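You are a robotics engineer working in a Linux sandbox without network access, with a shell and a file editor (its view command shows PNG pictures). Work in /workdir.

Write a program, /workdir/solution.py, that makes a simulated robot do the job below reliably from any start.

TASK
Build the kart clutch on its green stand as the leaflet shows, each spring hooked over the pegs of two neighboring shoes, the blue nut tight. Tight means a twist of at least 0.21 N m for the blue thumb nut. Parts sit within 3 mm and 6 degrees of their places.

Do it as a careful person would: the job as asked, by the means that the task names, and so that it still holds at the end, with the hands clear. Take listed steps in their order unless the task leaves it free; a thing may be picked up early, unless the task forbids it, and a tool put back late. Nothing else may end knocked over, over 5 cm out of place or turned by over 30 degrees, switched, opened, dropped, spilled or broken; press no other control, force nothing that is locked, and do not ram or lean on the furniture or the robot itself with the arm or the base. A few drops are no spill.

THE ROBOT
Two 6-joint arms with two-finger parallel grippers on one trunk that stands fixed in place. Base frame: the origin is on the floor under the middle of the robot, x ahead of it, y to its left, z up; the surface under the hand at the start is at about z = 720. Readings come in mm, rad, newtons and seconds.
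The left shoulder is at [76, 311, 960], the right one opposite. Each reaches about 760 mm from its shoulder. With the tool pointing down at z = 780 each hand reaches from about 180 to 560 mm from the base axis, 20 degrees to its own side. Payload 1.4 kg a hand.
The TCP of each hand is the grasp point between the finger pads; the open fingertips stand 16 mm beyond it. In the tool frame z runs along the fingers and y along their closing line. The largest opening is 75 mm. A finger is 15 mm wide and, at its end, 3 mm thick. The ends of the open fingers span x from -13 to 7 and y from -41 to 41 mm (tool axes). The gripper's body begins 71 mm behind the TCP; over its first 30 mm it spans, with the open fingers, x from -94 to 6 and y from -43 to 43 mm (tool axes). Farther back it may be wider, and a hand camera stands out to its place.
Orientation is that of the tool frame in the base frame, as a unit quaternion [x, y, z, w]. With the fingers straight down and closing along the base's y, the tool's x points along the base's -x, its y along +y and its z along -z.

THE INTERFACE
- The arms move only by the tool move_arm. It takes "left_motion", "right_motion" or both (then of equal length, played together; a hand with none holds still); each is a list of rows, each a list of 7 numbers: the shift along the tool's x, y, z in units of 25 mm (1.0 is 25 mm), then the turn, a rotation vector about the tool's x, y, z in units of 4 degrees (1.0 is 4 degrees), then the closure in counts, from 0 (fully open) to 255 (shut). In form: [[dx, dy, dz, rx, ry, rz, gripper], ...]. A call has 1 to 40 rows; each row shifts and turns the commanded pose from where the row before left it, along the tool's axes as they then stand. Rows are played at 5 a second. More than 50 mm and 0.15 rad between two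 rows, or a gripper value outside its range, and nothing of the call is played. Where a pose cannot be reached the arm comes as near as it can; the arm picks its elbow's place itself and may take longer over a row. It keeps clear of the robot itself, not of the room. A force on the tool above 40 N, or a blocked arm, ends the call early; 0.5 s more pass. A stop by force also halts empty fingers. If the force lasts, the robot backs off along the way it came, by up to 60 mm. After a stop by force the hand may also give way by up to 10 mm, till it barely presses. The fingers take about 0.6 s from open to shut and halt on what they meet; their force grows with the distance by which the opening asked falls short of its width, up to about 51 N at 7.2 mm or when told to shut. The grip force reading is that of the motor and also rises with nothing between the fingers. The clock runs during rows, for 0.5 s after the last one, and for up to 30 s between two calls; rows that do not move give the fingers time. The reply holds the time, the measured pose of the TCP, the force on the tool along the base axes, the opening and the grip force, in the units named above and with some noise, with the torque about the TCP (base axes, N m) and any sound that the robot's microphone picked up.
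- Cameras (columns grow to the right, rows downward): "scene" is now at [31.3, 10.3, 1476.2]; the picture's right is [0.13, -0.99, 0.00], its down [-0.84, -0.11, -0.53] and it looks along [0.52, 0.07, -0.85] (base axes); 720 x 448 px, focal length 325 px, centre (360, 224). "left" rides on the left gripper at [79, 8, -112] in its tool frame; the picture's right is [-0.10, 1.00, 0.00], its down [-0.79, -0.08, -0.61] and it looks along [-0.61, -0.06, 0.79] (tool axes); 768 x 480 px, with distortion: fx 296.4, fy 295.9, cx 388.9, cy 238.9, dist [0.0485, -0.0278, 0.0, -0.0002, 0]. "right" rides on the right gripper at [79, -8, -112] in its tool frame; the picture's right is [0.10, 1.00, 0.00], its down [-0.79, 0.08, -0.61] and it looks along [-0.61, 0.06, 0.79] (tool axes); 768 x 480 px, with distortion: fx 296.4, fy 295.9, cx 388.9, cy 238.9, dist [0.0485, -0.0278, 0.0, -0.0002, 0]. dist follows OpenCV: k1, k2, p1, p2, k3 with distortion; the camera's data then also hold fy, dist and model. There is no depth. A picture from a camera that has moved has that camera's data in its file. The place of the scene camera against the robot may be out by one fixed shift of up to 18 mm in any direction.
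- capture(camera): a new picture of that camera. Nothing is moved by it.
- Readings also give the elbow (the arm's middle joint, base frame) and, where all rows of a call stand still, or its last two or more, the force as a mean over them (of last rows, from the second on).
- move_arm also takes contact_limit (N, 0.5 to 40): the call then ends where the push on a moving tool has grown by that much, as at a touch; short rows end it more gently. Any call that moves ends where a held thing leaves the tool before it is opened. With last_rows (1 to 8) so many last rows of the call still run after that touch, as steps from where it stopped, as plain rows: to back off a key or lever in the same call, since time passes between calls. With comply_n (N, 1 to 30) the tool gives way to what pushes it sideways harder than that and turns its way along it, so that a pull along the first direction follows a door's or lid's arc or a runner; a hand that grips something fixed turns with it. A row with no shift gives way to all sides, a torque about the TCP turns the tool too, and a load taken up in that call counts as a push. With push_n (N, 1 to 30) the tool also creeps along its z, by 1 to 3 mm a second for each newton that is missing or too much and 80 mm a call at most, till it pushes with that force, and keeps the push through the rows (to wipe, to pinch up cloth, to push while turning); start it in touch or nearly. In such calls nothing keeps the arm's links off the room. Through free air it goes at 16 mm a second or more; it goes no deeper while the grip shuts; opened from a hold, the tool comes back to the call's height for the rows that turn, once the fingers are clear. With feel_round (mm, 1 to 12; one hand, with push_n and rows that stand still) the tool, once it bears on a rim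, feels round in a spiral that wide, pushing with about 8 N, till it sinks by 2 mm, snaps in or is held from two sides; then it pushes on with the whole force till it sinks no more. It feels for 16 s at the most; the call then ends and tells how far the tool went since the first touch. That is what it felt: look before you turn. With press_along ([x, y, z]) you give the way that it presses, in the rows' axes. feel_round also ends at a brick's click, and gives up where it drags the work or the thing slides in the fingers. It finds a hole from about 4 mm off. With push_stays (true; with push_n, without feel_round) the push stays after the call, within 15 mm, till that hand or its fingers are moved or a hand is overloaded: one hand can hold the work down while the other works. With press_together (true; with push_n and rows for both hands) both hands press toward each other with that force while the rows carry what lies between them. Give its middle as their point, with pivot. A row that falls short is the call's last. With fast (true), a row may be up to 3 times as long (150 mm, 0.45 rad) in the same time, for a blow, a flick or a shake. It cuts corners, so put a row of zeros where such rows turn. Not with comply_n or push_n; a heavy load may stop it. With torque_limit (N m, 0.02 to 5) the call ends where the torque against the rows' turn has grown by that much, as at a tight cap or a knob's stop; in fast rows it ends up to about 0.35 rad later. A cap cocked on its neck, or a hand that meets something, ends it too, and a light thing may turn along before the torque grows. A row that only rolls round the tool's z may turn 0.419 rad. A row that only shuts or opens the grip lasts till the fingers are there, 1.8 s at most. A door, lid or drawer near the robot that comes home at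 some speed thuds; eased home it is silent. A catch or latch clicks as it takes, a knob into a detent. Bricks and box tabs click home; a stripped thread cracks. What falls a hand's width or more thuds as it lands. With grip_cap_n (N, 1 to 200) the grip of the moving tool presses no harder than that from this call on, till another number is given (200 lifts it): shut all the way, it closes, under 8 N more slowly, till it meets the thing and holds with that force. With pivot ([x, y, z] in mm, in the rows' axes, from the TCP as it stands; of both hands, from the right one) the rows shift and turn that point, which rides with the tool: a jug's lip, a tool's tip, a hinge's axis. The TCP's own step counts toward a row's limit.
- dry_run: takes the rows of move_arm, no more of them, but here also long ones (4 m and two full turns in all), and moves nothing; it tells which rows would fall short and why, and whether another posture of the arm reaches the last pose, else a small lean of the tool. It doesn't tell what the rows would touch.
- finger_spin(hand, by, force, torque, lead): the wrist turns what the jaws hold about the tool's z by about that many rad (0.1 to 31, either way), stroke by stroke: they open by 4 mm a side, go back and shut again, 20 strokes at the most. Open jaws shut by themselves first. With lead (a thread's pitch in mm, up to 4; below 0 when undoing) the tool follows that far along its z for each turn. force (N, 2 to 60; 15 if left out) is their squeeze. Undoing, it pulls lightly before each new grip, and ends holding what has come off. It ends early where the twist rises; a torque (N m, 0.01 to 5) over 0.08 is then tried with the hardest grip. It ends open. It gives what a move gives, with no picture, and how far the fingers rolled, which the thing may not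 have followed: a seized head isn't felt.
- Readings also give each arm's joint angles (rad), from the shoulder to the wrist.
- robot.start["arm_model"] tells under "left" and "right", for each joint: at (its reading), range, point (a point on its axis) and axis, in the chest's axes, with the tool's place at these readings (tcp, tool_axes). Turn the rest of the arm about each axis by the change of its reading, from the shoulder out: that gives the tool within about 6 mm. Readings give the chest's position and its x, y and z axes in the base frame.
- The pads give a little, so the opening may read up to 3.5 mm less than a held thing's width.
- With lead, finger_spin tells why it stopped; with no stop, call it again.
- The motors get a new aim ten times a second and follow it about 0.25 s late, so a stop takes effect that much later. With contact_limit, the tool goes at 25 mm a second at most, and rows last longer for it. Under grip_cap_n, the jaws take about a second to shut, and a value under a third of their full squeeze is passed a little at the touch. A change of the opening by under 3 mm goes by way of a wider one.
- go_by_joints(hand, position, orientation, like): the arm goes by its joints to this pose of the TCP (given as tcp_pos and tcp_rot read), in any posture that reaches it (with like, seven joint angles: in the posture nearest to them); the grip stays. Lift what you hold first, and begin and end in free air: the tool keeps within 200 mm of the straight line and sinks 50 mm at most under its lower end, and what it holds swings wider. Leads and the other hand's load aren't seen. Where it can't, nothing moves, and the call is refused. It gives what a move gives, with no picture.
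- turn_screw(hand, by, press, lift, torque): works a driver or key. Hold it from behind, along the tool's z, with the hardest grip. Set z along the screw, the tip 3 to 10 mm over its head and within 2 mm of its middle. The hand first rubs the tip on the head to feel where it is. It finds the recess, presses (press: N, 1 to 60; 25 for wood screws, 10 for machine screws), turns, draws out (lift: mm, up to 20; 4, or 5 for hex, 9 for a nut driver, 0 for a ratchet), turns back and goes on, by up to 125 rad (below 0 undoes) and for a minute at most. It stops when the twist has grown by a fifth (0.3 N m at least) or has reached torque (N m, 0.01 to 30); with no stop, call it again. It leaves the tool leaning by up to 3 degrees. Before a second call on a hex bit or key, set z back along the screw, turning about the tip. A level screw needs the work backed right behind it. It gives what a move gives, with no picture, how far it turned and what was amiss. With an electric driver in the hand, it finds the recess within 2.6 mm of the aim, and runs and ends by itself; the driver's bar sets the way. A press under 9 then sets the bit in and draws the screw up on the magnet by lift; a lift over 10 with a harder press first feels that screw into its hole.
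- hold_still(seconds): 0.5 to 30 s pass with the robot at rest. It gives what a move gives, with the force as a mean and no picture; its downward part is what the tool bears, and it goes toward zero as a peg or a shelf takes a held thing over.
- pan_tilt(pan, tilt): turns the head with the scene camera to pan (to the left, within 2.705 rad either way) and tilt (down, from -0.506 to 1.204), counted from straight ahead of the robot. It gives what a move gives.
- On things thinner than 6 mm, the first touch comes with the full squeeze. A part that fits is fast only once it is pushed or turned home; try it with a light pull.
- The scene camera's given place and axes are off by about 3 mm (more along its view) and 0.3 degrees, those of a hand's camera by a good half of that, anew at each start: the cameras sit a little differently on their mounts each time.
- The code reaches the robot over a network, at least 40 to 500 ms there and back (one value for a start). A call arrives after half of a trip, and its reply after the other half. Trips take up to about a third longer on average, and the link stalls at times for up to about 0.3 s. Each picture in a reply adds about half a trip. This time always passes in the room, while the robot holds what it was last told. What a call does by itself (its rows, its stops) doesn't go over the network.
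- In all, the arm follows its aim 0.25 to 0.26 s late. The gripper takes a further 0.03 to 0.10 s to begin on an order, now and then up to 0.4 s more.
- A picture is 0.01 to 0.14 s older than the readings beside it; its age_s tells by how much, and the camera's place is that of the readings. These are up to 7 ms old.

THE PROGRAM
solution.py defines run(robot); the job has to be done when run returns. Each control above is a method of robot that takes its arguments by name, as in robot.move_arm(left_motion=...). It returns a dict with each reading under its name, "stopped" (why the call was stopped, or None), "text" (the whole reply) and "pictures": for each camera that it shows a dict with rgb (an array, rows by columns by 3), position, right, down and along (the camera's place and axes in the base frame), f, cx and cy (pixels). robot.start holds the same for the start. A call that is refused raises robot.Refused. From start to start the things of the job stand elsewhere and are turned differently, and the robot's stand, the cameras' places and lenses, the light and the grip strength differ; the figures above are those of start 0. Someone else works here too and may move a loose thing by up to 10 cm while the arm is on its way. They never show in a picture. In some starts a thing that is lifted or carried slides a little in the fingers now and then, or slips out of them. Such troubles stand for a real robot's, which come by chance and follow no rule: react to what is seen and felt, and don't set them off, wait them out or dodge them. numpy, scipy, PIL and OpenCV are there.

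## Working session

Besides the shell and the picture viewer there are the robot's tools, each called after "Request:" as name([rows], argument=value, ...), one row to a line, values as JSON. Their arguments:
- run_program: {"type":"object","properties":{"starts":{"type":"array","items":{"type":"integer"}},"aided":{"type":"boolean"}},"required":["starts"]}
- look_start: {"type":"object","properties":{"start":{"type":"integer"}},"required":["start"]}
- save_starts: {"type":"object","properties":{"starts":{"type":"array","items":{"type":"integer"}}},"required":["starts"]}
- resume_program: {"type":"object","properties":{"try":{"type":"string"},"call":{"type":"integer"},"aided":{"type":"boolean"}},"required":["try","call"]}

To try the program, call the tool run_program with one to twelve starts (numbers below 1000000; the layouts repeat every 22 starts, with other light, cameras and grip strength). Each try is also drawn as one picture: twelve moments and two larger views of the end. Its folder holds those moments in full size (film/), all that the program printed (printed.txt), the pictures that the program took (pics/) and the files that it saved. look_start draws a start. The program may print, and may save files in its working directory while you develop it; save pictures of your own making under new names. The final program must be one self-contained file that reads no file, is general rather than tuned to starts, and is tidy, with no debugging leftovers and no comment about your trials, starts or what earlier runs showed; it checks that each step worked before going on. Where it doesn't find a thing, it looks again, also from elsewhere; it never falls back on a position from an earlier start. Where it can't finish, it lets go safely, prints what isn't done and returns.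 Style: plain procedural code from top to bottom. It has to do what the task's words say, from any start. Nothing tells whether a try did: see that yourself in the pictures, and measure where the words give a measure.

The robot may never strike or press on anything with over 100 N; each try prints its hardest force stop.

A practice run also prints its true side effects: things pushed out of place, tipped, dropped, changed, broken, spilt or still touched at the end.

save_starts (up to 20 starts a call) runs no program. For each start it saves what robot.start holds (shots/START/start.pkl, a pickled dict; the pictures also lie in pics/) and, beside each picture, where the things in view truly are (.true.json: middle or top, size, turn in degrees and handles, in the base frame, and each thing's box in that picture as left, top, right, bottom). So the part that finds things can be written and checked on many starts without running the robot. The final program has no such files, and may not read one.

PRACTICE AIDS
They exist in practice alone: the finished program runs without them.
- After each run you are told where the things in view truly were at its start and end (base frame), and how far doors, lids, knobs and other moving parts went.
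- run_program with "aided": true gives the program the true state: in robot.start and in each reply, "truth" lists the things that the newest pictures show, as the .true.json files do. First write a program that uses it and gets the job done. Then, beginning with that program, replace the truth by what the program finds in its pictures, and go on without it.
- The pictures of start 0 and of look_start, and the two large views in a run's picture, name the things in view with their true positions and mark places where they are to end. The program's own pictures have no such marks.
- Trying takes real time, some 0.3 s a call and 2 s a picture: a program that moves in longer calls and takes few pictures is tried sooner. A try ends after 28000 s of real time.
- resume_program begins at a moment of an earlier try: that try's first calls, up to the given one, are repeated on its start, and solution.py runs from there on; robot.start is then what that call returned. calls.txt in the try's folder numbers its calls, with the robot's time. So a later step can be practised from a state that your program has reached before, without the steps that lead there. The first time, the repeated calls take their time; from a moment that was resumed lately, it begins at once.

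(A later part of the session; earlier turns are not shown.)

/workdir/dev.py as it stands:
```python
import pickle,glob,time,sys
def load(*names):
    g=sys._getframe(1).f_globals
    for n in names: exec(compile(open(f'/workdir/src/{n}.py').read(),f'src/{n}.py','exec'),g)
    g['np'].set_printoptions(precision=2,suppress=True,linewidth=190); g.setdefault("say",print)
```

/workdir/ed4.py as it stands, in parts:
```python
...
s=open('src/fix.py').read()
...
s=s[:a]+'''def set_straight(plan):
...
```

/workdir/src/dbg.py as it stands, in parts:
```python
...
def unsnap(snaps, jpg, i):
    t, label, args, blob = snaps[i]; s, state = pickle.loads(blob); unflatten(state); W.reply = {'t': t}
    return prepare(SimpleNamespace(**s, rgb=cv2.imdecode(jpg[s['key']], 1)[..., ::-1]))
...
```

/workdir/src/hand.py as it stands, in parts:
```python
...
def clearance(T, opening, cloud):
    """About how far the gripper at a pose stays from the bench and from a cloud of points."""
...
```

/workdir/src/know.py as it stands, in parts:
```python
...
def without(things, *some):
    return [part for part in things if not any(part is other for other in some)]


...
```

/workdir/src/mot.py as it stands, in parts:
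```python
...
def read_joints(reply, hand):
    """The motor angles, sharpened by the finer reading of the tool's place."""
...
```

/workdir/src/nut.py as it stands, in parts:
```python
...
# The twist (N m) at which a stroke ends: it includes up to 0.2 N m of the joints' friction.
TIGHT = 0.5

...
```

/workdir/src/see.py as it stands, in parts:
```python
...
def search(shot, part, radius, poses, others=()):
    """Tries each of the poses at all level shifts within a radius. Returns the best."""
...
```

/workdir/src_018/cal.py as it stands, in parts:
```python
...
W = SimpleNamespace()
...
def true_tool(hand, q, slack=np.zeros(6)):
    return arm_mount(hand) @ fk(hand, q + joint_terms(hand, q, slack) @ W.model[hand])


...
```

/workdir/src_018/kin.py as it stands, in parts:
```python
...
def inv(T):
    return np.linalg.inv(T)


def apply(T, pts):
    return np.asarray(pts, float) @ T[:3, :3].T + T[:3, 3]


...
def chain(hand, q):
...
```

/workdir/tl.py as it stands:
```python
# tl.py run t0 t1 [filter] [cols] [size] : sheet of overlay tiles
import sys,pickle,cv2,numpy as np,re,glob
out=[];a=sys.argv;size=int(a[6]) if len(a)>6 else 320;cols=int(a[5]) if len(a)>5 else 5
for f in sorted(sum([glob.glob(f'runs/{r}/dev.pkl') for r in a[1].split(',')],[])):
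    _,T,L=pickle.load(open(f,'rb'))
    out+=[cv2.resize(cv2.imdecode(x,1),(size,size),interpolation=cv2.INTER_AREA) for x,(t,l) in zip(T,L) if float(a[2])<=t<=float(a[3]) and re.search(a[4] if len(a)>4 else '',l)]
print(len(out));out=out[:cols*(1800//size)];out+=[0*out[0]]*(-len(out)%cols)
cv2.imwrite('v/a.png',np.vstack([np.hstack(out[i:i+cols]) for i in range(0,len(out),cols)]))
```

```bash
cd /workdir && sed -i 's/^TIGHT = 0.5/TIGHT = 0.45/' src/nut.py && for r in runs/021*; do echo "== $r $(tail -1 $r/log.txt)"; grep -E "SETBACK|WIDER|HEARD" $r/log.txt | cut -c1-90 | sed 's/SETBACK//' | tr '\n' ';'; echo; grep TRUTH $r/log.txt | grep -E "spring.*spring.*spring" | grep -v guard | tail -1 | cut -c1-420; done
```

```text
== runs/021_start10 2263 end, cpu 202

1556 TRUTH bush (0 0 75) y-14; plate (0 0 47) y1; shoe r33 a-0 z55 y5; shoe r33 a2 z55 y2; shoe r33 a2 z55 y3; shoe r33 a2 z55 y4; spacer (0 0 34) y155; spring r38 a47 z63 y46; spring r38 a47 z63 y47; spring r38 a47 z63 y47; spring r39 a48 z63 y48; weight r29 a25 z55 y26; weight r30 a26 z55 y-12; weight r30 a26 z55 y54; weight r30 a26 z55 y60
== runs/021_start13 2329 end, cpu 126
 553  the shoe does not go on; 850  the shoe does not go on;1140  the shoe does not go on;1430  the shoe does not go on;1728  the shoe does not go on;2015  the shoe does not go on;2029  no way is found to hold the shoe for its seat;2308  the shoe does not go on;2323  no way is found to hold the shoe for its seat;
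== runs/021_start16 2153 end, cpu 222

1415 TRUTH bush (-0 0 75) y-2; plate (-0 0 47) y-2; shoe r33 a-0 z55 y-1; shoe r33 a-2 z55 y-1; shoe r33 a-2 z55 y-1; shoe r34 a-2 z55 y-1; spacer (-0 0 34) y89; spring r39 a44 z63 y44; spring r39 a44 z63 y44; spring r39 a44 z63 y45; spring r39 a44 z63 y46; weight r30 a23 z55 y-15
== runs/021_start22 2127 end, cpu 186

1449 TRUTH bush (-0 0 75) y-62; plate (-0 0 47) y0; shoe r33 a0 z55 y0; shoe r33 a0 z55 y1; shoe r33 a0 z55 y1; shoe r34 a0 z55 y1; spring r38 a45 z63 y47; spring r38 a47 z63 y46; spring r38 a47 z63 y46; spring r39 a46 z63 y46; weight r30 a23 z55 y14; weight r30 a23 z55 y3; weight r30 a24 z55 y-10; weight r30 a24 z55 y-7
== runs/021_start40 3688 end, cpu 260
 141  the spacer is out of this hand's reach; 575  the shoe does not go on; 857  the shoe does not go on;1141  the shoe does not go on;1428  the shoe does not go on;1719  the shoe does not go on;1733  no way is found to hold the shoe for its seat;
3018 TRUTH bush (0 0 75) y-34; plate (0 0 47) y3; shoe r33 a2 z55 y2; shoe r33 a2 z55 y3; shoe r33 a4 z55 y2; shoe r33 a4 z55 y2; spacer (0 0 34) y5; spring r38 a47 z63 y46; spring r38 a47 z63 y46; spring r38 a49 z63 y46; spring r39 a46 z63 y46; weight r30 a28 z55 y-12; weight r30 a28 z55 y37
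== runs/021_start45 2390 end, cpu 216
 195  the plate is not where it was; 873  the weight is not where it was; 947  the weight is not where it was;1702  the drum is not where it was;
1643 TRUTH bush (0 0 75) y-135; plate (0 0 47) y1; shoe r33 a0 z55 y1; shoe r33 a2 z55 y0; shoe r33 a2 z55 y2; shoe r34 a2 z55 y2; spring r37 a46 z63 y47; spring r39 a46 z63 y45; spring r39 a46 z63 y46; spring r39 a46 z63 y46; weight r31 a27 z55 y43
== runs/021_start46 2445 end, cpu 202
1257  the spring is not where it was;1472  the spring is not where it was;1522  the spring is out of this hand's reach;1525  the spring is out of this hand's reach;
1718 TRUTH bush (0 0 75) y-96; plate (0 0 47) y1; shoe r33 a2 z55 y-1; shoe r33 a2 z55 y0; shoe r33 a2 z55 y2; shoe r34 a2 z55 y1; spring r37 a46 z63 y47; spring r39 a46 z63 y47; spring r39 a48 z63 y46; spring r40 a47 z63 y47; weight r30 a26 z55 y-9; weight r30 a26 z55 y56; weight r31 a25 z55 y65
== runs/021_start50 1949 end, cpu 195

1291 TRUTH bush (0 0 75) y75; plate (0 0 47) y1; shoe r33 a2 z55 y-0; shoe r33 a2 z55 y-0; shoe r33 a2 z55 y1; shoe r33 a2 z55 y1; spacer (0 0 34) y-90; spring r37 a46 z63 y47; spring r38 a45 z63 y47; spring r38 a47 z63 y46; spring r39 a46 z63 y45; weight r30 a26 z55 y-17; weight r30 a26 z55 y14; weight r30 a27 z55 y-10; weight r31 a25 z55 y21
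== runs/021_start55 2419 end, cpu 220
 245  the plate slipped out of the fingers;1154  the spring is not where it was;
1694 TRUTH bush (0 -0 75) y-165; plate (0 -0 47) y3; shoe r33 a3 z55 y-0; shoe r33 a3 z55 y2; shoe r33 a3 z55 y2; shoe r34 a2 z55 y4; spacer (0 -0 34) y-113; spring r37 a46 z63 y49; spring r38 a47 z63 y47; spring r39 a46 z63 y48; spring r39 a48 z63 y47; weight r30 a26 z55 y42; weight r30 a27 z55 y47; weight r30 a27 z55 y57
== runs/021_start58 2184 end, cpu 201

1470 TRUTH bush (0 0 75) y-77; plate (0 0 47) y2; shoe r33 a2 z55 y-2; shoe r33 a2 z55 y1; shoe r33 a2 z55 y1; shoe r33 a2 z55 y1; spacer (0 0 34) y-126; spring r38 a47 z63 y46; spring r38 a47 z63 y48; spring r39 a46 z63 y47
== runs/021_start61 2455 end, cpu 212
 151  the spacer is not where it was; 528  the plate does not go on; 631  the shoe slipped out of the fingers;1066  the weight is not where it was;
1700 TRUTH bush (-0 0 75) y-114; plate (-0 0 47) y1; shoe r33 a1 z55 y-1; shoe r33 a1 z55 y0; shoe r33 a1 z55 y0; shoe r33 a1 z55 y0; spring r37 a47 z63 y45; spring r38 a44 z63 y46; spring r38 a46 z63 y46; spring r39 a45 z63 y44; weight r30 a24 z55 y10; weight r31 a26 z55 y-11; weight r31 a26 z55 y15; weight r31 a26 z55 y54
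== runs/021_start8 2411 end, cpu 214
 386  the shoe is not where it was; 685  the shoe is not where it was;
1670 TRUTH bush (0 0 75) y-5; plate (0 0 47) y2; shoe r33 a2 z55 y2; shoe r33 a2 z55 y3; shoe r33 a2 z55 y3; shoe r33 a2 z55 y3; spacer (0 0 34) y-88; spring r38 a47 z63 y49; spring r39 a46 z63 y46; spring r39 a46 z63 y48; spring r39 a48 z63 y46
```

```bash
cd /workdir && awk '$1>1235 && $1<1560' runs/021_start46/log.txt | cut -c1-150 | grep -v -E "stand 0|TRUTH|held|drawn|#|peck|slid" | head -50; echo; awk '$1>1085 && $1<1290' runs/021_start55/log.txt | cut -c1-150 | grep -v -E "stand 0|TRUTH|#" | head -60
```

```text
1240 pick spring [270.56 -20.07 720.  ] left w 7.1 tilt 0 way 180 cost 1.6
1257 SETBACK the spring is not where it was
1268 seek spring [270.56 -20.07 720.  ] False
1291 seek spring [ 536.8  -238.76  731.41] True
1291 pick spring [ 485.05 -239.59  731.43] right w 7.1 tilt 24 way -0 cost 4.1
1304   down [ 2.6   0.38 -1.18]
1305   grip 6.5 7.1 50.1 [ 2.61 -0.4  -1.37]
1308 mount spring 0 cost 2.7 psi 44
1354   seated 0.67 [ 1.   -0.13  0.72] tilt 0.9
1354 pick spring [ 534.65 -239.79  731.4 ] right w 7.1 tilt 0 way -0 cost 4.1
1371   down [ 2.59 -0.52 -1.18]
1373   grip 7.0 7.1 50.4 [ 2.3   0.46 -2.04]
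1376 relay spring inf
1386   set down [ 1.92 -0.24 -0.18]
1392 pick spring [271.68 -20.24 720.  ] left w 7.1 tilt 0 way 180 cost 1.6
1417   down [-1.68  1.66 -0.25]
1418   grip 7.2 7.1 49.9 [-1.5   1.66 -0.35]
1421 mount spring 2 cost 1.7 psi -134
1451   seated 0.75 [-0.17  0.37 -0.01] tilt 1.3
1451 pick spring [ 538.96 -239.81  731.42] right w 7.1 tilt 12 way -0 cost 3.5
1472 SETBACK the spring is not where it was
1480 seek spring [ 538.96 -239.81  731.42] False
1504 seek spring [214.82 -79.25 719.99] True
1504 pick spring [214.82 -79.25 719.99] left w 7.1 tilt 0 way 180 cost 3.3
1522 SETBACK the spring is out of this hand's reach
1522 pick spring [214.15 -80.37 720.  ] left w 7.1 tilt 0 way 180 cost 6.7
1525 SETBACK the spring is out of this hand's reach
1525 pick spring [213.66 -80.26 720.01] right w 45.5 tilt -24 way -90 cost 8.6
1548   down [ 2.09 -0.62 -0.74]
1550   grip 44.0 45.5 50.3 [ 1.26 -0.81 -0.78]
1553 relay spring inf

1107   down [-1.31 -2.87 -0.75]
1108   grip 7.0 7.1 52.3 [-0.6   0.19 -0.98]
1108   held 0.72 [1.12 0.06 0.08] [-0.   -0.06 -0.16] least 0.30 FRESH
1112 mount spring 3 cost 2.7 psi -42
1119   held 0.81 [-0.2   0.08  0.99] [ 0.   -0.7   0.28] least 0.98 
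1124   held 0.78 [-0.06  0.09  0.7 ] [ 0.01 -0.78  0.36] least 0.96 
1130   peck [0. 0.] [-2.12 -2.72  6.85] [-4.17 -4.08 -3.67]
1130   slid [-4.17 -4.08 -0.37] 0
1133   drawn 0.0 -0.2 [-3.73 -3.62  0.64]
1138   seated 0.22 [1.06 1.38 0.09] tilt 0.7
1138   raised 0.27 [0.56 0.88 6.94]
1148   seated 0.23 [-0.14  0.48  0.06] tilt 0.4
1148   raised 0.18 [0.34 0.78 4.08]
1154   seated 0.24 [ 0.06 -0.07 -0.04] tilt 0.7
1154   raised 0.20 [-0.8  -0.43  6.65]
1154 SETBACK the spring is not where it was
1170 seek spring [431.18  20.01 779.02] True
1170 pick spring [431.18  20.01 779.02] left w 7.1 tilt 12 way 180 cost 3.3
1195   down [ 0.86 -0.22 -0.17]
1197   grip 6.8 7.1 52.5 [ 0.99 -0.53 -0.49]
1197   held 0.73 [0.13 0.02 0.1 ] [-0.   -0.08  0.33] least 0.30 FRESH
1200 mount spring 3 cost 0.9 psi -42
1206   held 0.68 [-0.03  0.08  0.5 ] [-0.   -0.87 -0.5 ] least 0.72 
1210   held 0.80 [-0.11  0.06  0.58] [-0.01 -0.72 -0.19] least 0.96 
1216   peck [0. 0.] [-0.67 -1.74  6.77] [-0.94 -1.17 -3.5 ]
1216   slid [-0.94 -1.17 -0.2 ] 0
1218   drawn 0.0 0.6 [-0.08 -0.9   0.13]
1224   seated 0.68 [-0.06  0.17  0.02] tilt 0.9
1224 pick spring [ 479.64 -240.07  731.42] right w 7.1 tilt 0 way 180 cost 3.4
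1249   down [-0.32 -4.4  -0.88]
1255   down [-0.27 -3.43 -0.57]
1256   grip 6.8 7.1 51.6 [ 0.27 -0.86 -0.84]
1256   held 0.72 [0.95 0.01 0.11] [ 0.   -0.1  -0.49] least 0.30 FRESH
1260 relay spring inf
1274   set down [ 0.11 -0.66 -0.29]
1280 pick spring [270.1   24.33 720.  ] left w 7.1 tilt 0 way -0 cost 1.8
```

```bash
cd /workdir && awk '$1>1085 && $1<1135' runs/021_start55/log.txt | cut -c1-170 | grep -v -E "TRUTH|#"; python3 - <<'EOF'
import pickle,numpy as np
np.set_printoptions(precision=3,suppress=True,linewidth=200)
C,D=pickle.load(open('runs/021_start55/calls.pkl','rb'))
for n,name,kw,out,aim in C:
    if 1110<out['t']<1136 and name=='move_arm':
        h='right' if 'right_motion' in kw else 'left'
        q=np.array(out[h+'_joint angles']); q=np.delete(q,2) if len(q)==7 else q
        print(n,out['t'],h,len(kw[h+'_motion']),out[h+'_tcp_pos'],out[h+'_ft_force'],q,(aim[h]-q)*1000)
EOF
grep -h peck runs/021*/log.txt | python3 -c "
import sys,re,numpy as np
E=[]
for l in sys.stdin:
    v=[np.array(x.split(),float) for x in re.findall(r'\[([^\]]*)\]',l)]
    E.append((np.linalg.norm(v[1][:2]-v[0]),np.linalg.norm(v[2][:2]-v[0]),v[2][2]))
E=np.array(E);print(len(E),np.percentile(E[:,:2],[50,90,99],axis=0).round(2).T); s=E[E[:,2]<-2.5]; print(len(s),np.percentile(s[:,:2],[50,90,99,100],axis=0).round(2).T)"
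```

```text
1107   down [-1.31 -2.87 -0.75]
1108   grip 7.0 7.1 52.3 [-0.6   0.19 -0.98]
1108   held 0.72 [1.12 0.06 0.08] [-0.   -0.06 -0.16] least 0.30 FRESH
1112 mount spring 3 cost 2.7 psi -42
1119   stand 0.64 [461.72  50.53 720.05] [-0.88  0.78  0.05] [ 0.1  -0.11  0.06] yaws [ 1.4  0.1 -3.   1.1  1.1] [0.5 0.6 0.9 0.5]
1119   held 0.81 [-0.2   0.08  0.99] [ 0.   -0.7   0.28] least 0.98 
1124   stand 0.67 [461.33  50.42 719.95] [ 0.12 -0.45 -0.05] [ 0.15 -0.09 -0.06] yaws [ 1.4  0.  -3.1  1.7  1.2] [0.5 0.8 1.  0.6]
1124   held 0.78 [-0.06  0.09  0.7 ] [ 0.01 -0.78  0.36] least 0.96 
1130   peck [0. 0.] [-2.12 -2.72  6.85] [-4.17 -4.08 -3.67]
1130   slid [-4.17 -4.08 -0.37] 0
1133   drawn 0.0 -0.2 [-3.73 -3.62  0.64]
821 [[1.57 2.76 4.2 ]
 [1.38 2.77 6.8 ]]
203 [[1.4  2.4  3.8  4.2 ]
 [0.84 1.53 2.4  5.83]]Traceback (most recent call last):
  File "<stdin>", line 5, in <module>
KeyError: 't'
```

```bash
cd /workdir && python3 - <<'EOF'
import pickle,numpy as np
np.set_printoptions(precision=3,suppress=True,linewidth=200)
C,D=pickle.load(open('runs/021_start55/calls.pkl','rb'))
for n,name,kw,out,aim in C:
    if name=='move_arm' and 1110<out['t']<1136:
        h='right' if 'right_motion' in kw else 'left'
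        q=np.array(out[h+'_joint angles']); q=np.delete(q,2) if len(q)==7 else q
        print(n,out['t'],h,len(kw[h+'_motion']),out[h+'_tcp_pos'],out[h+'_ft_force'],q,(aim[h]-q)*1000)
EOF
python3 tl.py '021_start55' 1115 1172 '.' 6 260
```

```text
427 1111.5 right 8 [433.3, -261.2, 771.6] [0.2, 0.6, -3.0] [-0.014  0.674  1.798  0.682  1.569  1.384] [ -3.448 -25.539 -21.207  18.574  10.052 -11.508]
428 1115.8 right 16 [441.0, 20.6, 864.8] [-7.0, -5.0, -1.0] [0.609 1.033 0.74  1.363 1.56  1.468] [  6.029  31.048 -22.755  11.346  -9.428  13.245]
429 1119.2 right 12 [433.1, 15.7, 814.2] [-0.9, -1.7, 1.8] [0.611 1.056 0.899 1.222 1.566 1.473] [  4.811  24.538   9.919 -25.381   6.564   8.979]
431 1124.2 right 6 [434.0, 17.8, 806.4] [-1.3, -1.1, 3.0] [0.613 1.07  0.904 1.196 1.562 1.457] [  3.533  30.441   9.604 -24.62  -11.134 -11.733]
433 1130.2 right 10 [432.3, 16.2, 795.7] [-0.5, -0.5, 4.6] [0.613 1.077 0.932 1.168 1.566 1.457] [  4.077  35.693   9.923 -37.612   6.305 -13.429]
434 1132.8 right 8 [432.4, 17.7, 797.9] [10.7, 6.2, -0.9] [0.613 1.07  0.937 1.166 1.562 1.48 ] [  5.77  -38.022  19.251 -38.412  -8.194  18.089]
435 1134.6 right 4 [431.9, 16.7, 797.3] [-3.0, -2.0, -1.6] [0.613 1.07  0.941 1.166 1.562 1.478] [ 0.467 -3.581 -6.706  0.025 -1.231  2.156]
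436 1135.9 right 1 [432.6, 17.4, 800.2] [-5.8, -6.1, -0.3] [0.613 1.07  0.929 1.176 1.562 1.478] [ 0.467 -3.581  5.294 -9.975 -1.231  2.156]
11
```

```bash
cd /workdir && cat src/hand.py; awk '$1>350 && $1<470' runs/021_start8/log.txt | cut -c1-150 | grep -v -E "stand 0|TRUTH|held|drawn|#|peck|slid" | head -20; awk '$1>660 && $1<790' runs/021_start8/log.txt | cut -c1-150 | grep -v -E "stand 0|TRUTH|held|drawn|#|peck|slid" | head -20; cat src/find.py
```

```text
def slab(*levels):
    """Corners of a convex piece, from rectangles given as (z, x0, x1, y0, y1)."""
    return np.array([[x, y, z] for z, x0, x1, y0, y1 in levels for x in (x0, x1) for y in (y0, y1)], float)


TIP = np.array([0.0, 0.0, 16.0])
FINGER = [slab((16, -6.5, 6.5, 0, 3), (-16, -35, 7.5, 0, 8)), slab((-16, -35, 7.5, 0, 8), (-42, -60, 8, 0, 21), (-53, -86, 8, 0, 26), (-70, -92, 8, 0, 26))]
FINGER_OUTLINE = np.array([[-31.1, 0, -20], [-21.1, 0, -3], [-5.5, 0, 16], [6, 0, 16], [6, 2.75, 16], [7.5, 4.15, 1], [7.5, 6.6, -13], [7.5, 13.75, -30]]) + [0, 37.9, 0]
BODY = [slab((-61, -92, 8, -40, 40), (-101, -94, 8, -43, 43)), slab((-100, -80, -8, -36, 36), (-200, -80, -8, -36, 36)), slab((-108, 0, 86, -21, 21), (-136, 0, 86, -21, 21))]
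FACES = [np.unique(ConvexHull(piece).equations.round(6), axis=0) for piece in FINGER + BODY]


def gripper_corners(opening):
    fingers = [(piece + [0, opening / 2, 0]) * [1, side, 1] for side in (1, -1) for piece in FINGER]
    return fingers + BODY


def clearance(T, opening, cloud):
    """About how far the gripper at a pose stays from the bench and from a cloud of points."""
    gap = apply(T, np.vstack(gripper_corners(opening)))[:, 2].min() - TABLE
    p = apply(inv(T), cloud)
    p[:, 1] = abs(p[:, 1])
    for k, faces in enumerate(FACES):
        offsets = faces[:, 3] - (faces[:, 1] * opening / 2 if k < len(FINGER) else 0)
        gap = (p @ faces[:, :3].T + offsets).max(1).min(initial=gap)
    return gap


def too_near(T, gap):
    """How far the gripper at a pose has to go forward to keep a gap to the plate that the arms stand on, and to all above it."""
    p = apply(T, np.vstack(BODY))
    return np.minimum(155 + gap - p[:, 0], 2 * (410 + gap - abs(p[:, 1]))).max(initial=0)
 360   seated 0.68 [0.07 0.01 0.15] tilt 2.2
 360 pick shoe [ 713.54 -180.    720.02] right w 30.4 tilt 57 way 180 cost 5.9
 383   down [-1.58 -0.42 -1.55]
 384   grip 0.2 30.4 42.0 [-1.51 -0.52 -3.01]
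 386 SETBACK the shoe is not where it was
 391 seek shoe [ 722.57 -180.9   720.1 ] True
 391 pick shoe [574.28  42.47 720.01] left w 2.7 tilt 36 way -135 cost 7.8
 414   down [ 0.4   2.52 -0.21]
 415   grip 2.3 2.7 54.7 [0.75 1.79 0.02]
 418 relay shoe inf
 428   set down [ 1.39 -1.69  0.45]
 433 pick shoe [347.12 -37.15 720.  ] left w 30.4 tilt 0 way 180 cost 0.7
 446   down [ 1.58 -0.68 -0.16]
 447   grip 30.5 30.4 55.3 [ 1.79 -0.69 -0.07]
 450 mount shoe 2 cost 0.4 psi -89
 671   down [ 4.24 -3.8  -0.69]
 677   down [-3.23  3.07 -2.21]
 682   down [-2.83  2.67 -2.77]
 684   grip 0.0 30.4 41.5 [-0.74  4.   -2.53]
 685 SETBACK the shoe is not where it was
 690 seek shoe [ 738.74 -181.72  720.05] True
 690 pick shoe [ 738.74 -181.72  720.05] right w 2.7 tilt 57 way -150 cost 9.0
 702   down [2.11 3.26 1.06]
 704   grip 2.4 2.7 55.0 [2.35 3.02 1.11]
 707 relay shoe inf
 717   set down [2.08 4.23 1.27]
 723 pick shoe [272.72  44.84 720.  ] left w 30.4 tilt 12 way -0 cost 3.4
 748   down [-1.7   0.58 -0.11]
 749   grip 30.7 30.4 55.2 [-1.23  2.04 -0.01]
 752 mount shoe 1 cost 2.6 psi 1
 787   seated 0.73 [ 0.18 -0.09  0.68] tilt 3.7
 787 pick weight [428.36  26.81 719.99] left w 8.8 tilt 12 way -30 cost 1.2
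def kind(count, colour, spot, period, mass):
    return SimpleNamespace(count=count, colour=colour, spot=spot, period=math.radians(period), mass=mass)


# spot: radius of the coloured patch, radius beyond which that colour ends, and the patch's height. period: the turn after which it looks alike.
KINDS = {
    "stand": kind(1, "green", (62, 95, 10), 360, 0),
    "board": kind(1, "brown", (60, 120, 10), 360, 0),
    "drum": kind(1, "dark", (50, 64, 25), 30, 0.6),
    "plate": kind(1, "grey", (45, 52, 5), 360, 0.3),
    "guard": kind(1, "brass", (43, 50, 2), 0, 0.08),
    "nut": kind(1, "blue", (14, 22, 14), 0, 0.03),
    "bush": kind(1, "bronze", (12, 30, 22), 0, 0.06),
    "spring": kind(4, "red", (6, 26, 15), 180, 0.005),
    "washer": kind(1, "steel", (14, 18, 14), 0, 0.015),
    "shoe": kind(4, "grey", (25, 38, 15), 360, 0.12),
    "spacer": kind(1, "dark", (15, 20, 6), 0, 0.02),
    "weight": kind(4, "brass", (6, 16, 12), 0, 0.014),
}


def ramp(x, zero, one):
    return np.clip((x - zero) / (one - zero), 0, 1)


def colour_maps(rgb, seen):
    """How much each pixel has of each colour, judged against the bench's wood."""
    warm = seen & (rgb[..., 0] > 1.35 * rgb[..., 2])
    logs = np.log(rgb / np.median(rgb[warm], 0) + 0.1) - math.log(1.1)
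    light, red, blue = logs[..., 1], logs[..., 0] - logs[..., 1], logs[..., 2] - logs[..., 1]
    maps = {
        "wood": ramp(abs(blue), 0.14, 0.1) * ramp(abs(red), 0.2, 0.15) * ramp(light, -0.95, -0.8),
        "green": ramp(red, -0.22, -0.34) * ramp(blue, 0.6, 0.4),
        "brown": ramp(red, 0.04, 0.08) * ramp(light, -0.2, -0.4) * ramp(blue, -0.2, -0.12),
        "dark": ramp(light, -0.55, -0.9) * ramp(abs(red), 0.18, 0.1) * ramp(blue, -0.35, -0.2),
        "grey": ramp(blue, 0.08, 0.17) * ramp(blue, 0.7, 0.5) * ramp(light, -1.3, -1.1) * ramp(red, -0.34, -0.22),
        "steel": ramp(blue, 0.08, 0.17) * ramp(light, -0.8, -0.5) * ramp(red, -0.34, -0.22),
        "brass": ramp(blue, -0.1, -0.25) * ramp(red, 0.34, 0.24),
        "blue": ramp(blue, 0.55, 0.9),
        "bronze": ramp(red, 0.22, 0.32) * ramp(blue, -0.15, -0.35),
        "red": ramp(red, 0.25, 0.5) * ramp(blue, -0.35, -0.15),
    }
    return {name: (m * seen).astype(np.float32) for name, m in maps.items()}


def disc(radius):
    n = math.ceil(radius)
    return (np.hypot(*np.mgrid[-n:n + 1, -n:n + 1]) <= radius).astype(np.uint8)


def spot(shot, wanted, built):
    """Rough places of things by their colours, the large ones first. wanted: how many of each kind. built: things to leave out."""
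    cell = 2.5
    grid = np.stack(np.meshgrid(np.arange(60, 960, cell), np.arange(-800, 860, cell), [TABLE + 10], indexing="ij"), -1)[:, :, 0]
    uv = project(shot, grid)
    maps = colour_maps(sample(shot.rgb.astype(np.float32), uv), sample(shot.free, uv) > 0)
    wood = cv2.morphologyEx((maps["wood"] > 0.5).astype(np.uint8), cv2.MORPH_OPEN, disc(4))
    labels = cv2.connectedComponents(wood)[1]
    wood = (labels == 1 + np.bincount(labels.ravel())[1:].argmax()).astype(np.uint8)
    bench = cv2.morphologyEx(wood, cv2.MORPH_CLOSE, disc(75 / cell), borderValue=0)
    inland = grid[::6, ::6][cv2.erode(bench, disc(65 / cell), borderValue=0)[::6, ::6] > 0]
    bench[np.hypot(grid[..., 0] - 60, abs(grid[..., 1]) - 300) > 790] = 0
    found = []
    for name, sort in KINDS.items():
        inner, outer, height = sort.spot
        for _ in range(wanted.get(name, 0)):
            for part in built + found:
                if part.kind != "board":
                    outline = part.shape.points[part.shape.points[:, 2] > 11 * (part.kind == "stand")]
                    outline = on_plane(shot.C, apply(inv(shot.C) @ part.T, outline * ([1.2, 1.2, 1] if part.kind != "spring" else 0.5)), TABLE + 10)
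                    cv2.fillConvexPoly(bench, cv2.convexHull(np.round((outline - grid[0, 0])[:, 1::-1] / cell).astype(np.int32)), 0)
            patch = maps[sort.colour] * bench
            within, beyond = disc(inner / cell), disc(outer / cell + 3) - np.pad(disc(outer / cell), 3)
            score = cv2.filter2D(patch, -1, within / within.sum()) - 0.6 * cv2.filter2D(maps[sort.colour], -1, beyond / beyond.sum())
            if name == "spacer":
                score = 1.5 * score - cv2.blur(patch, (3, 3))
            best = np.unravel_index(score.argmax(), score.shape)
            if score[best] < 0.2:
                break
            centre = grid[best]
            for _ in range(3):
                near = np.linalg.norm(grid - centre, axis=-1) < outer
                centre = np.average(grid[near], 0, patch[near] + 1e-6)
            for colour in (sort.colour,) if name in ("stand", "board", "weight") else ("grey", "steel", "dark", sort.colour):
                maps[colour][near] = 0
            found.append(thing(name, turn(0, on_plane(shot.C, apply(inv(shot.C), centre), TABLE + height) - height * UP)))
            found[-1].score = score[best]  #D
    return found, inland
```

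```bash
cd /workdir && cat > t82.py <<'EOF'
import re,glob,collections
R=collections.defaultdict(lambda:[0,0,[]])
for f in sorted(glob.glob('runs/01[6-9]*/log.txt')+glob.glob('runs/02*/log.txt')):
    cur=None
    for l in open(f):
        m=re.search(r'pick (\w+) \[(.*)\] (\w+) w (\S+) tilt (\S+) way (\S+)',l)
        if m: cur=(m[1],m[4],'steep' if float(m[5])>40 else 'mid' if float(m[5])>30 else 'low', 'lying' if m[1] in('weight','bush') and 723<float(m[2].split()[2])<726 else ''); tag=f[5:8]+'/'+f[14:-8]+'@'+l.split()[0]
        m=re.search(r'  grip (\S+) (\S+)',l)
        if m and cur:
            w=float(m[2]); ok=max(w-4.5,.45*w)<float(m[1])<w+3
            R[cur][0]+=ok; R[cur][1]+=not ok
            if not ok: R[cur][2].append(tag)
            cur=None
for k in sorted(R):
    if R[k][1] or k[2]!='low': print(k,R[k])
EOF
python3 t82.py
```

```text
('bush', '24.7', 'mid', '') [3, 0, []]
('bush', '24.7', 'steep', '') [2, 0, []]
('drum', '41', 'mid', '') [9, 2, ['018/23@1400', '021/45@1669']]
('drum', '41', 'steep', '') [5, 0, []]
('guard', '32.6', 'mid', '') [1, 0, []]
('nut', '31.8', 'mid', '') [1, 0, []]
('plate', '27.2', 'mid', '') [1, 0, []]
('plate', '27.2', 'steep', '') [3, 1, ['016/17@186']]
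('shoe', '2.7', 'low', '') [4, 1, ['016/5@816']]
('shoe', '2.7', 'mid', '') [6, 0, []]
('shoe', '2.7', 'steep', '') [4, 0, []]
('shoe', '30.4', 'mid', '') [10, 0, []]
('shoe', '30.4', 'steep', '') [11, 3, ['016/17@869', '021/8@360', '021/8@645']]
('spacer', '29.6', 'low', '') [81, 1, ['019/58@471']]
('spacer', '29.6', 'mid', '') [9, 0, []]
('spring', '45.5', 'mid', '') [1, 0, []]
('washer', '29.4', 'low', '') [21, 1, ['016/4@136']]
('washer', '29.4', 'mid', '') [13, 0, []]
('weight', '8.8', 'mid', '') [20, 0, []]
('weight', '8.8', 'steep', '') [17, 0, []]
('weight', '8.8', 'steep', 'lying') [7, 0, []]
```

```bash
cd /workdir && awk '$1>1665 && $1<1760' runs/021_start45/log.txt | cut -c1-150 | grep -v -E "stand 0|TRUTH|#" | head -14; awk '$1>1398 && $1<1470' runs/018_start23/log.txt | cut -c1-150 | grep -v -E "stand 0|TRUTH|#" | head -12; python3 tl.py '021_start8' 360 392 '.' 4 320; cp v/a.png v/b.png; python3 tl.py '021_start45' 1669 1730 '.' 4 320; sed -n 1,94p src/shape.py | grep -n -i -E "drum|shoe|PEG|LUG|POCKET"
```

```text
1669   seated 0.66 [-0.    0.58 -0.02] tilt 0.7
1669 pick drum [619.44 114.11 719.96] left w 41 tilt 36 way -15 cost 3.8
1683   down [-1.03 -0.32 13.77]
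1688   down [ 1.56 -0.59 13.5 ]
1694   down [ 2.51 -0.38 15.73]
1699   down [ 3.18 -0.87 15.6 ]
1701   grip 0.0 41 39.0 [ 3.33 -1.01 15.72]
1702 SETBACK the drum is not where it was
1712 seek drum [618.86 114.   720.1 ] True
1712 pick drum [618.86 114.   720.1 ] left w 41 tilt 36 way -45 cost 3.7
1724   down [ 1.22 -0.63  0.55]
1726   grip 38.6 41 49.8 [ 1.75 -0.34 -0.29]
1726   held 0.53 [-0.14 -0.22  0.13] [-0.09 -0.03  0.2 ] least 0.30 FRESH
1730 relay drum 0.09973119417956422
1400   seated 0.69 [ 0.38 -0.12  0.12] tilt 0.4
1400 pick drum [619.45 113.18 720.01] left w 41 tilt 36 way -15 cost 1.3
1413   down [ 2.13 -3.42 14.42]
1418   down [ 2.92 -3.85 16.35]
1423   down [-0.28 -2.05 16.36]
1429   down [-0.22 -1.89 16.47]
1430   grip 0.1 41 38.2 [-0.22 -1.89 16.47]
1431 SETBACK the drum is not where it was
1440 seek drum [618.71 113.09 720.07] True
1440 pick drum [618.71 113.09 720.07] left w 41 tilt 36 way -45 cost 1.3
1452   down [ 0.07 -0.06 -0.52]
1454   grip 38.4 41 49.5 [ 0.09 -0.03 -0.7 ]
3
9
73:LUG = 35.5
74:PEG = np.array([4.65, 13.85])
75:POCKET = np.array([-8.0, 12.3])
83:                   *[prism(oblong(8.8, 4.6, (LUG, 0)) @ rot(UP * a)[:2, :2].T, 4.8, 18) for a in QUARTERS]),
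84:    "shoe": solid(prism(np.vstack([arc(48.1, (-LUG, 0), 41.1), arc(22.5, (-LUG, 0), 41.1)[::-1]]), 0, 16), prism(oblong(10.7, 6.7), 0, 16, hole=True),
85:                  prism(arc(4.85, POCKET), 0, 16, hole=True), prism(arc(1.35, PEG), 16, 23.5), prism(arc(1.35, PEG * [1, -1]), 16, 23.5)),
91:    "drum": solid(prism(arc(53), 0, 35), prism(cog(21, 15.5, 12), 43, 50), prism(arc(13.5), 0, 50, hole=True)),
```

View /workdir/v/b.png

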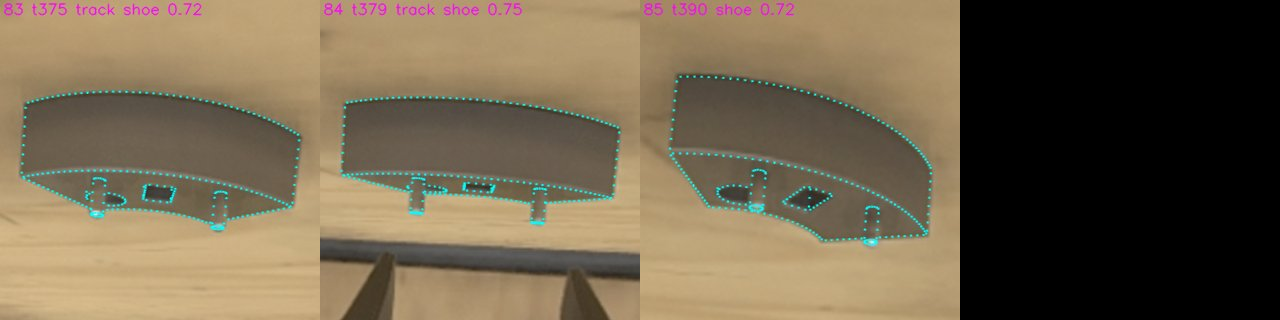

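View /workdir/v/a.png

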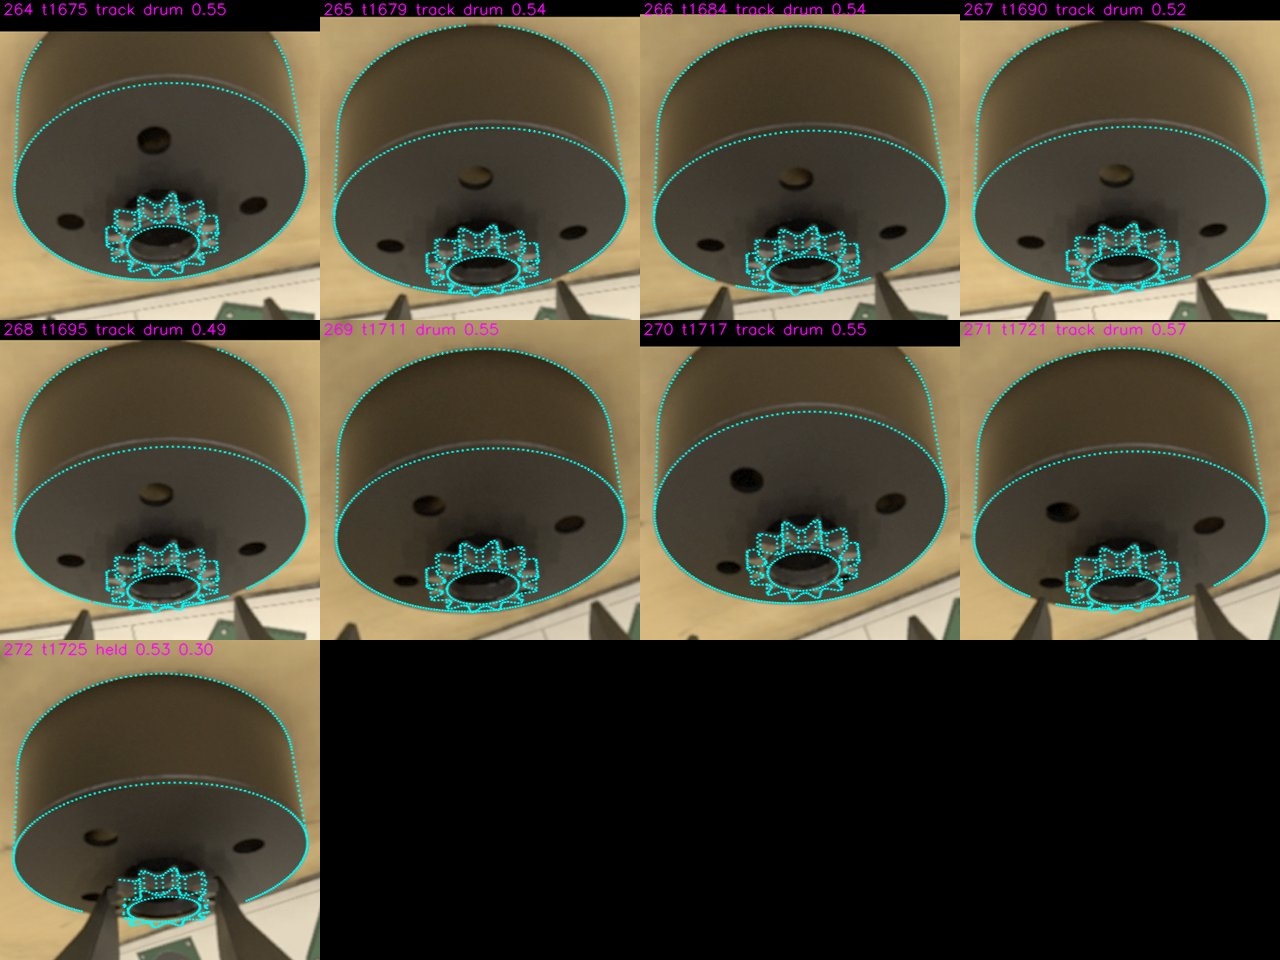

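```bash
cd /workdir && cat > t83.py <<'EOF'
from dev import *
load(*'kin cal shape hand see find mot know plan act fix nut job dbg'.split())
C,D=pickle.load(open('runs/021_start45/calls.pkl','rb'))
for n,name,kw,out,aim in C:
    if name=='move_arm' and 1669<out['t']<1727:
        h='right' if 'right_motion' in kw else 'left'
        q=np.array(out[h+'_joint angles']); q=np.delete(q,2) if len(q)==7 else q
        print(n,out['t'],h,len(kw[h+'_motion']),out[h+'_tcp_pos'],out[h+'_ft_force'],out[h+'_wrist_torque'],out[h+'_elbow'],q,((aim[h]-q)*1000).round())
S,J=pickle.load(open('runs/021_start45/snaps.pkl','rb'))
i=[k for k,s in enumerate(S) if s[0]<1670][-1]; unsnap(S,J,i)
print([(p.kind,p.T[:3,3].round()) for p in without(W.things,*W.built[1:])])
out=[c for c in C if c[1]=='move_arm' and 1682<c[3]['t']<1684][0][3]
q=read_joints(out,'left') if 0 else np.delete(np.array(out['left_joint angles']),2)
T=true_tool('left',q); print(T.round(2))
for p in W.things:
    c=clearance(T,55,apply(p.T,p.shape.cloud))
    if c<30: print(p.kind,round(c,1))
print(chain('left',q)[1].round(), apply(inv(T),apply(W.built[0].T,[0,0,111])))
EOF
python3 t83.py; ls runs/021_start45 runs/021_start45/film
```

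```text
648 1672.4 left 6 [459.3, 152.9, 870.3] [-1.5, 0.5, -3.8] [-0.07, -0.06, 0.08] [229.2, 240.0, 1174.1] [0.35 0.64 1.4  0.92 1.6  0.13] [  3. -27. -23.  20.   9. -11.]
649 1675.2 left 10 [616.4, 134.6, 807.0] [-9.2, 3.4, 1.5] [-0.01, 0.15, -0.13] [285.5, 225.2, 1102.4] [0.32 1.   1.1  0.46 1.74 0.27] [ -6.  28. -16. -21.  16.  14.]
651 1677.3 left 1 [618.9, 134.6, 808.4] [-6.9, 1.7, 1.3] [0.02, 0.12, -0.09] [285.5, 225.2, 1102.4] [0.32 1.   1.1  0.45 1.75 0.27] [ -6.  29. -17. -11.  11.  14.]
652 1679.5 left 7 [615.2, 136.6, 788.7] [-0.6, -0.7, 3.0] [0.0, 0.16, -0.12] [295.4, 222.7, 1098.1] [0.32 1.02 1.14 0.41 1.75 0.29] [ -5.  32.  17. -22.  12.   9.]
654 1682.9 left 9 [613.6, 134.6, 784.5] [0.2, 0.7, 10.5] [0.12, 1.53, -0.08] [293.5, 224.0, 1097.8] [0.32 1.03 1.14 0.4  1.76 0.29] [  3.  54.  24. -56.  16.  18.]
655 1684.7 left 5 [617.1, 136.6, 785.1] [-9.4, 1.9, 5.5] [0.04, 0.53, -0.1] [294.2, 220.8, 1094.1] [0.32 1.03 1.13 0.4  1.76 0.29] [ -2.  28. -17. -19.  14.  17.]
657 1688.0 left 9 [616.0, 134.4, 784.3] [1.5, -0.3, 14.5] [0.19, 2.14, -0.06] [293.2, 222.8, 1097.9] [0.32 1.03 1.13 0.4  1.76 0.29] [  2.  55.  31. -57.  14.  14.]
658 1690.0 left 6 [617.7, 136.9, 788.6] [10.7, -4.0, 1.2] [0.06, 0.49, -0.11] [291.2, 226.5, 1097.4] [0.32 1.02 1.16 0.37 1.76 0.29] [ -4. -24.   6.  -3.  13.  12.]
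660 1693.5 left 10 [616.5, 134.2, 786.2] [-1.7, 0.0, 14.8] [0.2, 1.99, 0.11] [293.3, 225.0, 1098.3] [0.32 1.02 1.16 0.37 1.76 0.29] [  3.  68.  19. -43. -10. -11.]
661 1695.5 left 6 [617.0, 136.5, 786.8] [6.7, -2.9, 9.8] [0.3, 1.65, 0.08] [290.0, 226.1, 1097.3] [0.32 1.02 1.16 0.37 1.76 0.29] [-1. 38. 21. 22. -8. 14.]
663 1699.2 left 10 [616.6, 134.3, 786.6] [3.0, -0.7, 15.0] [0.25, 2.63, 0.02] [292.5, 225.3, 1098.7] [0.32 1.02 1.16 0.37 1.76 0.29] [  3.  65.  34. -52.  19.  20.]
664 1700.6 left 1 [616.6, 134.2, 786.5] [-2.4, 1.3, 14.6] [0.06, 2.09, -0.11] [292.5, 225.3, 1098.7] [0.32 1.02 1.16 0.37 1.76 0.29] [  3.  64.  36. -53.  19.  20.]
665 1702.0 left 1 [616.6, 134.2, 786.5] [-1.6, 1.0, 14.4] [0.13, 2.14, -0.09] [292.5, 225.3, 1098.7] [0.32 1.02 1.16 0.37 1.76 0.29] [  3.  64.  36. -53.  19.  20.]
666 1704.1 left 6 [617.5, 137.3, 805.7] [-0.8, 0.8, -4.5] [-0.1, -0.06, -0.02] [286.5, 228.2, 1106.6] [0.32 0.98 1.16 0.4  1.76 0.29] [ -2. -34. -46.  51.  13. -13.]
667 1706.7 left 9 [596.0, 145.3, 802.1] [11.5, -3.0, -1.0] [0.05, 0.12, 0.11] [282.6, 239.8, 1121.2] [ 0.26  0.91  1.29  0.35  1.45 -0.14] [ -5. -46.  11.  -6. -15. -18.]
669 1711.7 left 18 [592.5, 119.9, 801.7] [-7.6, 4.7, 0.5] [-0.08, 0.03, -0.07] [280.5, 190.3, 1100.4] [0.46 1.02 1.11 0.56 2.23 0.9 ] [  7.  24. -23.  20.  20.  16.]
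671 1717.1 left 18 [613.9, 137.6, 805.9] [8.8, -2.6, -1.3] [0.03, 0.14, 0.1] [290.1, 239.1, 1106.5] [ 0.26  0.98  1.13  0.43  1.45 -0.13] [ -8. -33.   7. -14. -18. -20.]
673 1719.0 left 1 [615.6, 137.4, 806.8] [11.7, -3.7, -1.3] [0.04, 0.12, 0.13] [290.1, 239.1, 1106.5] [ 0.26  0.98  1.13  0.43  1.45 -0.14] [ -7. -33.   8.  -8. -17. -15.]
674 1721.2 left 7 [613.7, 138.6, 782.7] [-1.9, -0.6, 2.0] [0.09, 0.12, 0.12] [300.2, 235.2, 1092.9] [ 0.26  1.03  1.13  0.4   1.42 -0.18] [ -6.  22.  18. -23. -19. -15.]
676 1724.2 left 8 [615.5, 138.3, 771.2] [1.1, -1.2, 2.5] [0.06, 0.13, 0.14] [301.4, 238.5, 1089.7] [ 0.25  1.05  1.15  0.36  1.41 -0.19] [ -6.  25.  24. -23. -14. -12.]
677 1725.9 left 1 [616.2, 138.3, 770.2] [-0.6, -1.1, 4.8] [0.17, 0.09, 0.07] [301.4, 238.5, 1089.7] [ 0.25  1.05  1.15  0.35  1.41 -0.2 ] [ -4.  26.  17. -14. -10. -10.]
[('stand', array([461., 136., 720.])), ('board', array([ 497., -193.,  720.])), ('drum', array([619., 114., 720.])), ('nut', array([432., 327., 720.])), ('washer', array([ 492., -241.,  732.]))]
[[ -0.81   0.06   0.58 611.5 ]
 [  0.05   1.    -0.03 113.79]
 [ -0.58   0.    -0.81 787.16]
 [  0.     0.     0.     1.  ]]
stand 9.2
drum 6.2
shoe 27.9
weight 26.8
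spring 29.8
bush 11.3
guard 18.8
[[  60.  300.  960.]
 [  79.  294.  960.]
 [ 293.  222. 1096.]
 [ 518.  148. 1009.]
 [ 556.  135.  947.]
 [ 556.  135.  947.]] [  97.34   13.18 -124.01]
runs/021_start45:
calls.pkl
calls.txt
dev.pkl
film
film.png
log.txt
pics
printed.txt
snaps.pkl
solution.py

runs/021_start45/film:
00_0s.png
01_62s.png
02_134s.png
03_243s.png
04_380s.png
05_588s.png
06_857s.png
07_1019s.png
08_1266s.png
09_1650s.png
10_2028s.png
11_2390s.png
```

```bash
cd /workdir && cat t74.py; (time python3 t74.py > /tmp/t74_old.txt 2>&1); tail -22 /tmp/t74_old.txt | cut -c1-200
```

```text
from dev import *; load('kin','cal','shape','hand','see','find','mot','know','plan','act','fix','nut','job','dbg')
import json
say=lambda *a:None
n,reply,state=pickle.loads(pickle.load(open('runs/018_start25/dev.pkl','rb'))[0][0]);unflatten(state);W.reply=reply
W.model={h:MODEL_MEAN.copy() for h in SIDE}
for k in range(20):
    seen={}
    for f in glob.glob(f'shots/{k}/pics/*.true.json'):
        for x in json.load(open(f))['things']: seen[(x['name'],tuple(x['centre']))]=x
    W.things=[];W.built=[];W.tried=[]
    for x in seen.values():
        kd=[n for n in KINDS if n in x['name']]
        if not kd: continue
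        kd='board' if 'board' in kd else kd[0];c=np.array(x['centre']);a=math.radians(x['yaw'])
        if kd=='weight' and x['tilt']>45: T=turn(a,c)@pose(rot([0,math.pi/2,0]),[-12.5,0,0])
        else: T=turn(a,[c[0],c[1],x['foot_top_z'][0]])
        W.things.append(thing(kd,T))
    out=[]
    for p in W.things:
        if p.kind in('stand','board'): 
            out.append('%s(%.0f,%.0f)'%(p.kind,*p.T[:2,3]));continue
        plan=taking(p,[],{})
        if not plan.hand or plan.cost>5: out.append('%s(%.0f,%.0f) %s'%(p.kind,*p.T[:2,3],'c%.0f t%.0f w%.0f'%(plan.cost,math.degrees(plan.tilt),plan.grip.width) if plan.hand else 'NONE'))
    print(k,len(W.things),'; '.join(out))
0 16 
1 16 
2 16 
3 16 
4 16 
5 16 
6 16 
7 16 
8 16 shoe(631,-45) c5 t45 w3
9 16 
10 16 spring(601,-314) c5 t24 w46
11 16 
12 16 
13 16 spring(596,-252) c5 t24 w46
14 16 shoe(761,-312) c8 t57 w3
15 16 
16 16 shoe(682,-82) c5 t51 w3; spring(610,-246) c6 t24 w46
17 16 shoe(673,-238) c5 t36 w3; spring(577,-378) c5 t24 w46; spring(626,-387) c6 t36 w46
18 16 
19 16 shoe(611,24) c5 t36 w3
real	0m15.317s
user	0m15.451s
sys	0m0.092s
```

```bash
cd /workdir && sed -e "s/'steep' if float(m\[5\])>40 else 'mid' if float(m\[5\])>30 else 'low'/m[5] if float(m[5])>40 else 'low'/" t82.py > /tmp/t.py && python3 /tmp/t.py | grep -E "shoe|plate"; awk '$1>865 && $1<900' runs/016_start17/log.txt | cut -c1-120 | head -8; awk '$1>640 && $1<672' runs/021_start8/log.txt | grep -E "pick|down" | cut -c1-120
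```

```text
('plate', '27.2', '51', '') [2, 1, ['016/17@186']]
('plate', '27.2', '57', '') [1, 0, []]
('shoe', '2.7', '45', '') [1, 0, []]
('shoe', '2.7', '57', '') [3, 0, []]
('shoe', '2.7', 'low', '') [10, 1, ['016/5@816']]
('shoe', '30.4', '45', '') [7, 0, []]
('shoe', '30.4', '51', '') [2, 0, []]
('shoe', '30.4', '57', '') [2, 3, ['016/17@869', '021/8@360', '021/8@645']]
 869   stand 0.75 [508.11 -38.77 720.23] [-0.32  0.46  0.51] [-0.05  0.21  0.08]
 869     adjust plate 0.74 [0.04 0.08 0.04] -0.1
 869     adjust shoe 0.81 [ 0.12 -0.05  0.08] 0.4
 869   seated 0.83 [ 0.   -0.5   0.74]
 869 # 351 shoe
 869 pick shoe [ 672.33 -221.88  720.31] right w 30.4 tilt 57 way 180 cost 5.6
 886   down [1.86 1.18 3.64]
 887   grip 2.5 30.4 57.9 [2.01 1.28 3.64]
 645 pick shoe [ 722.57 -180.9   720.1 ] right w 30.4 tilt 57 way 180 cost 8.2
 671   down [ 4.24 -3.8  -0.69]
```

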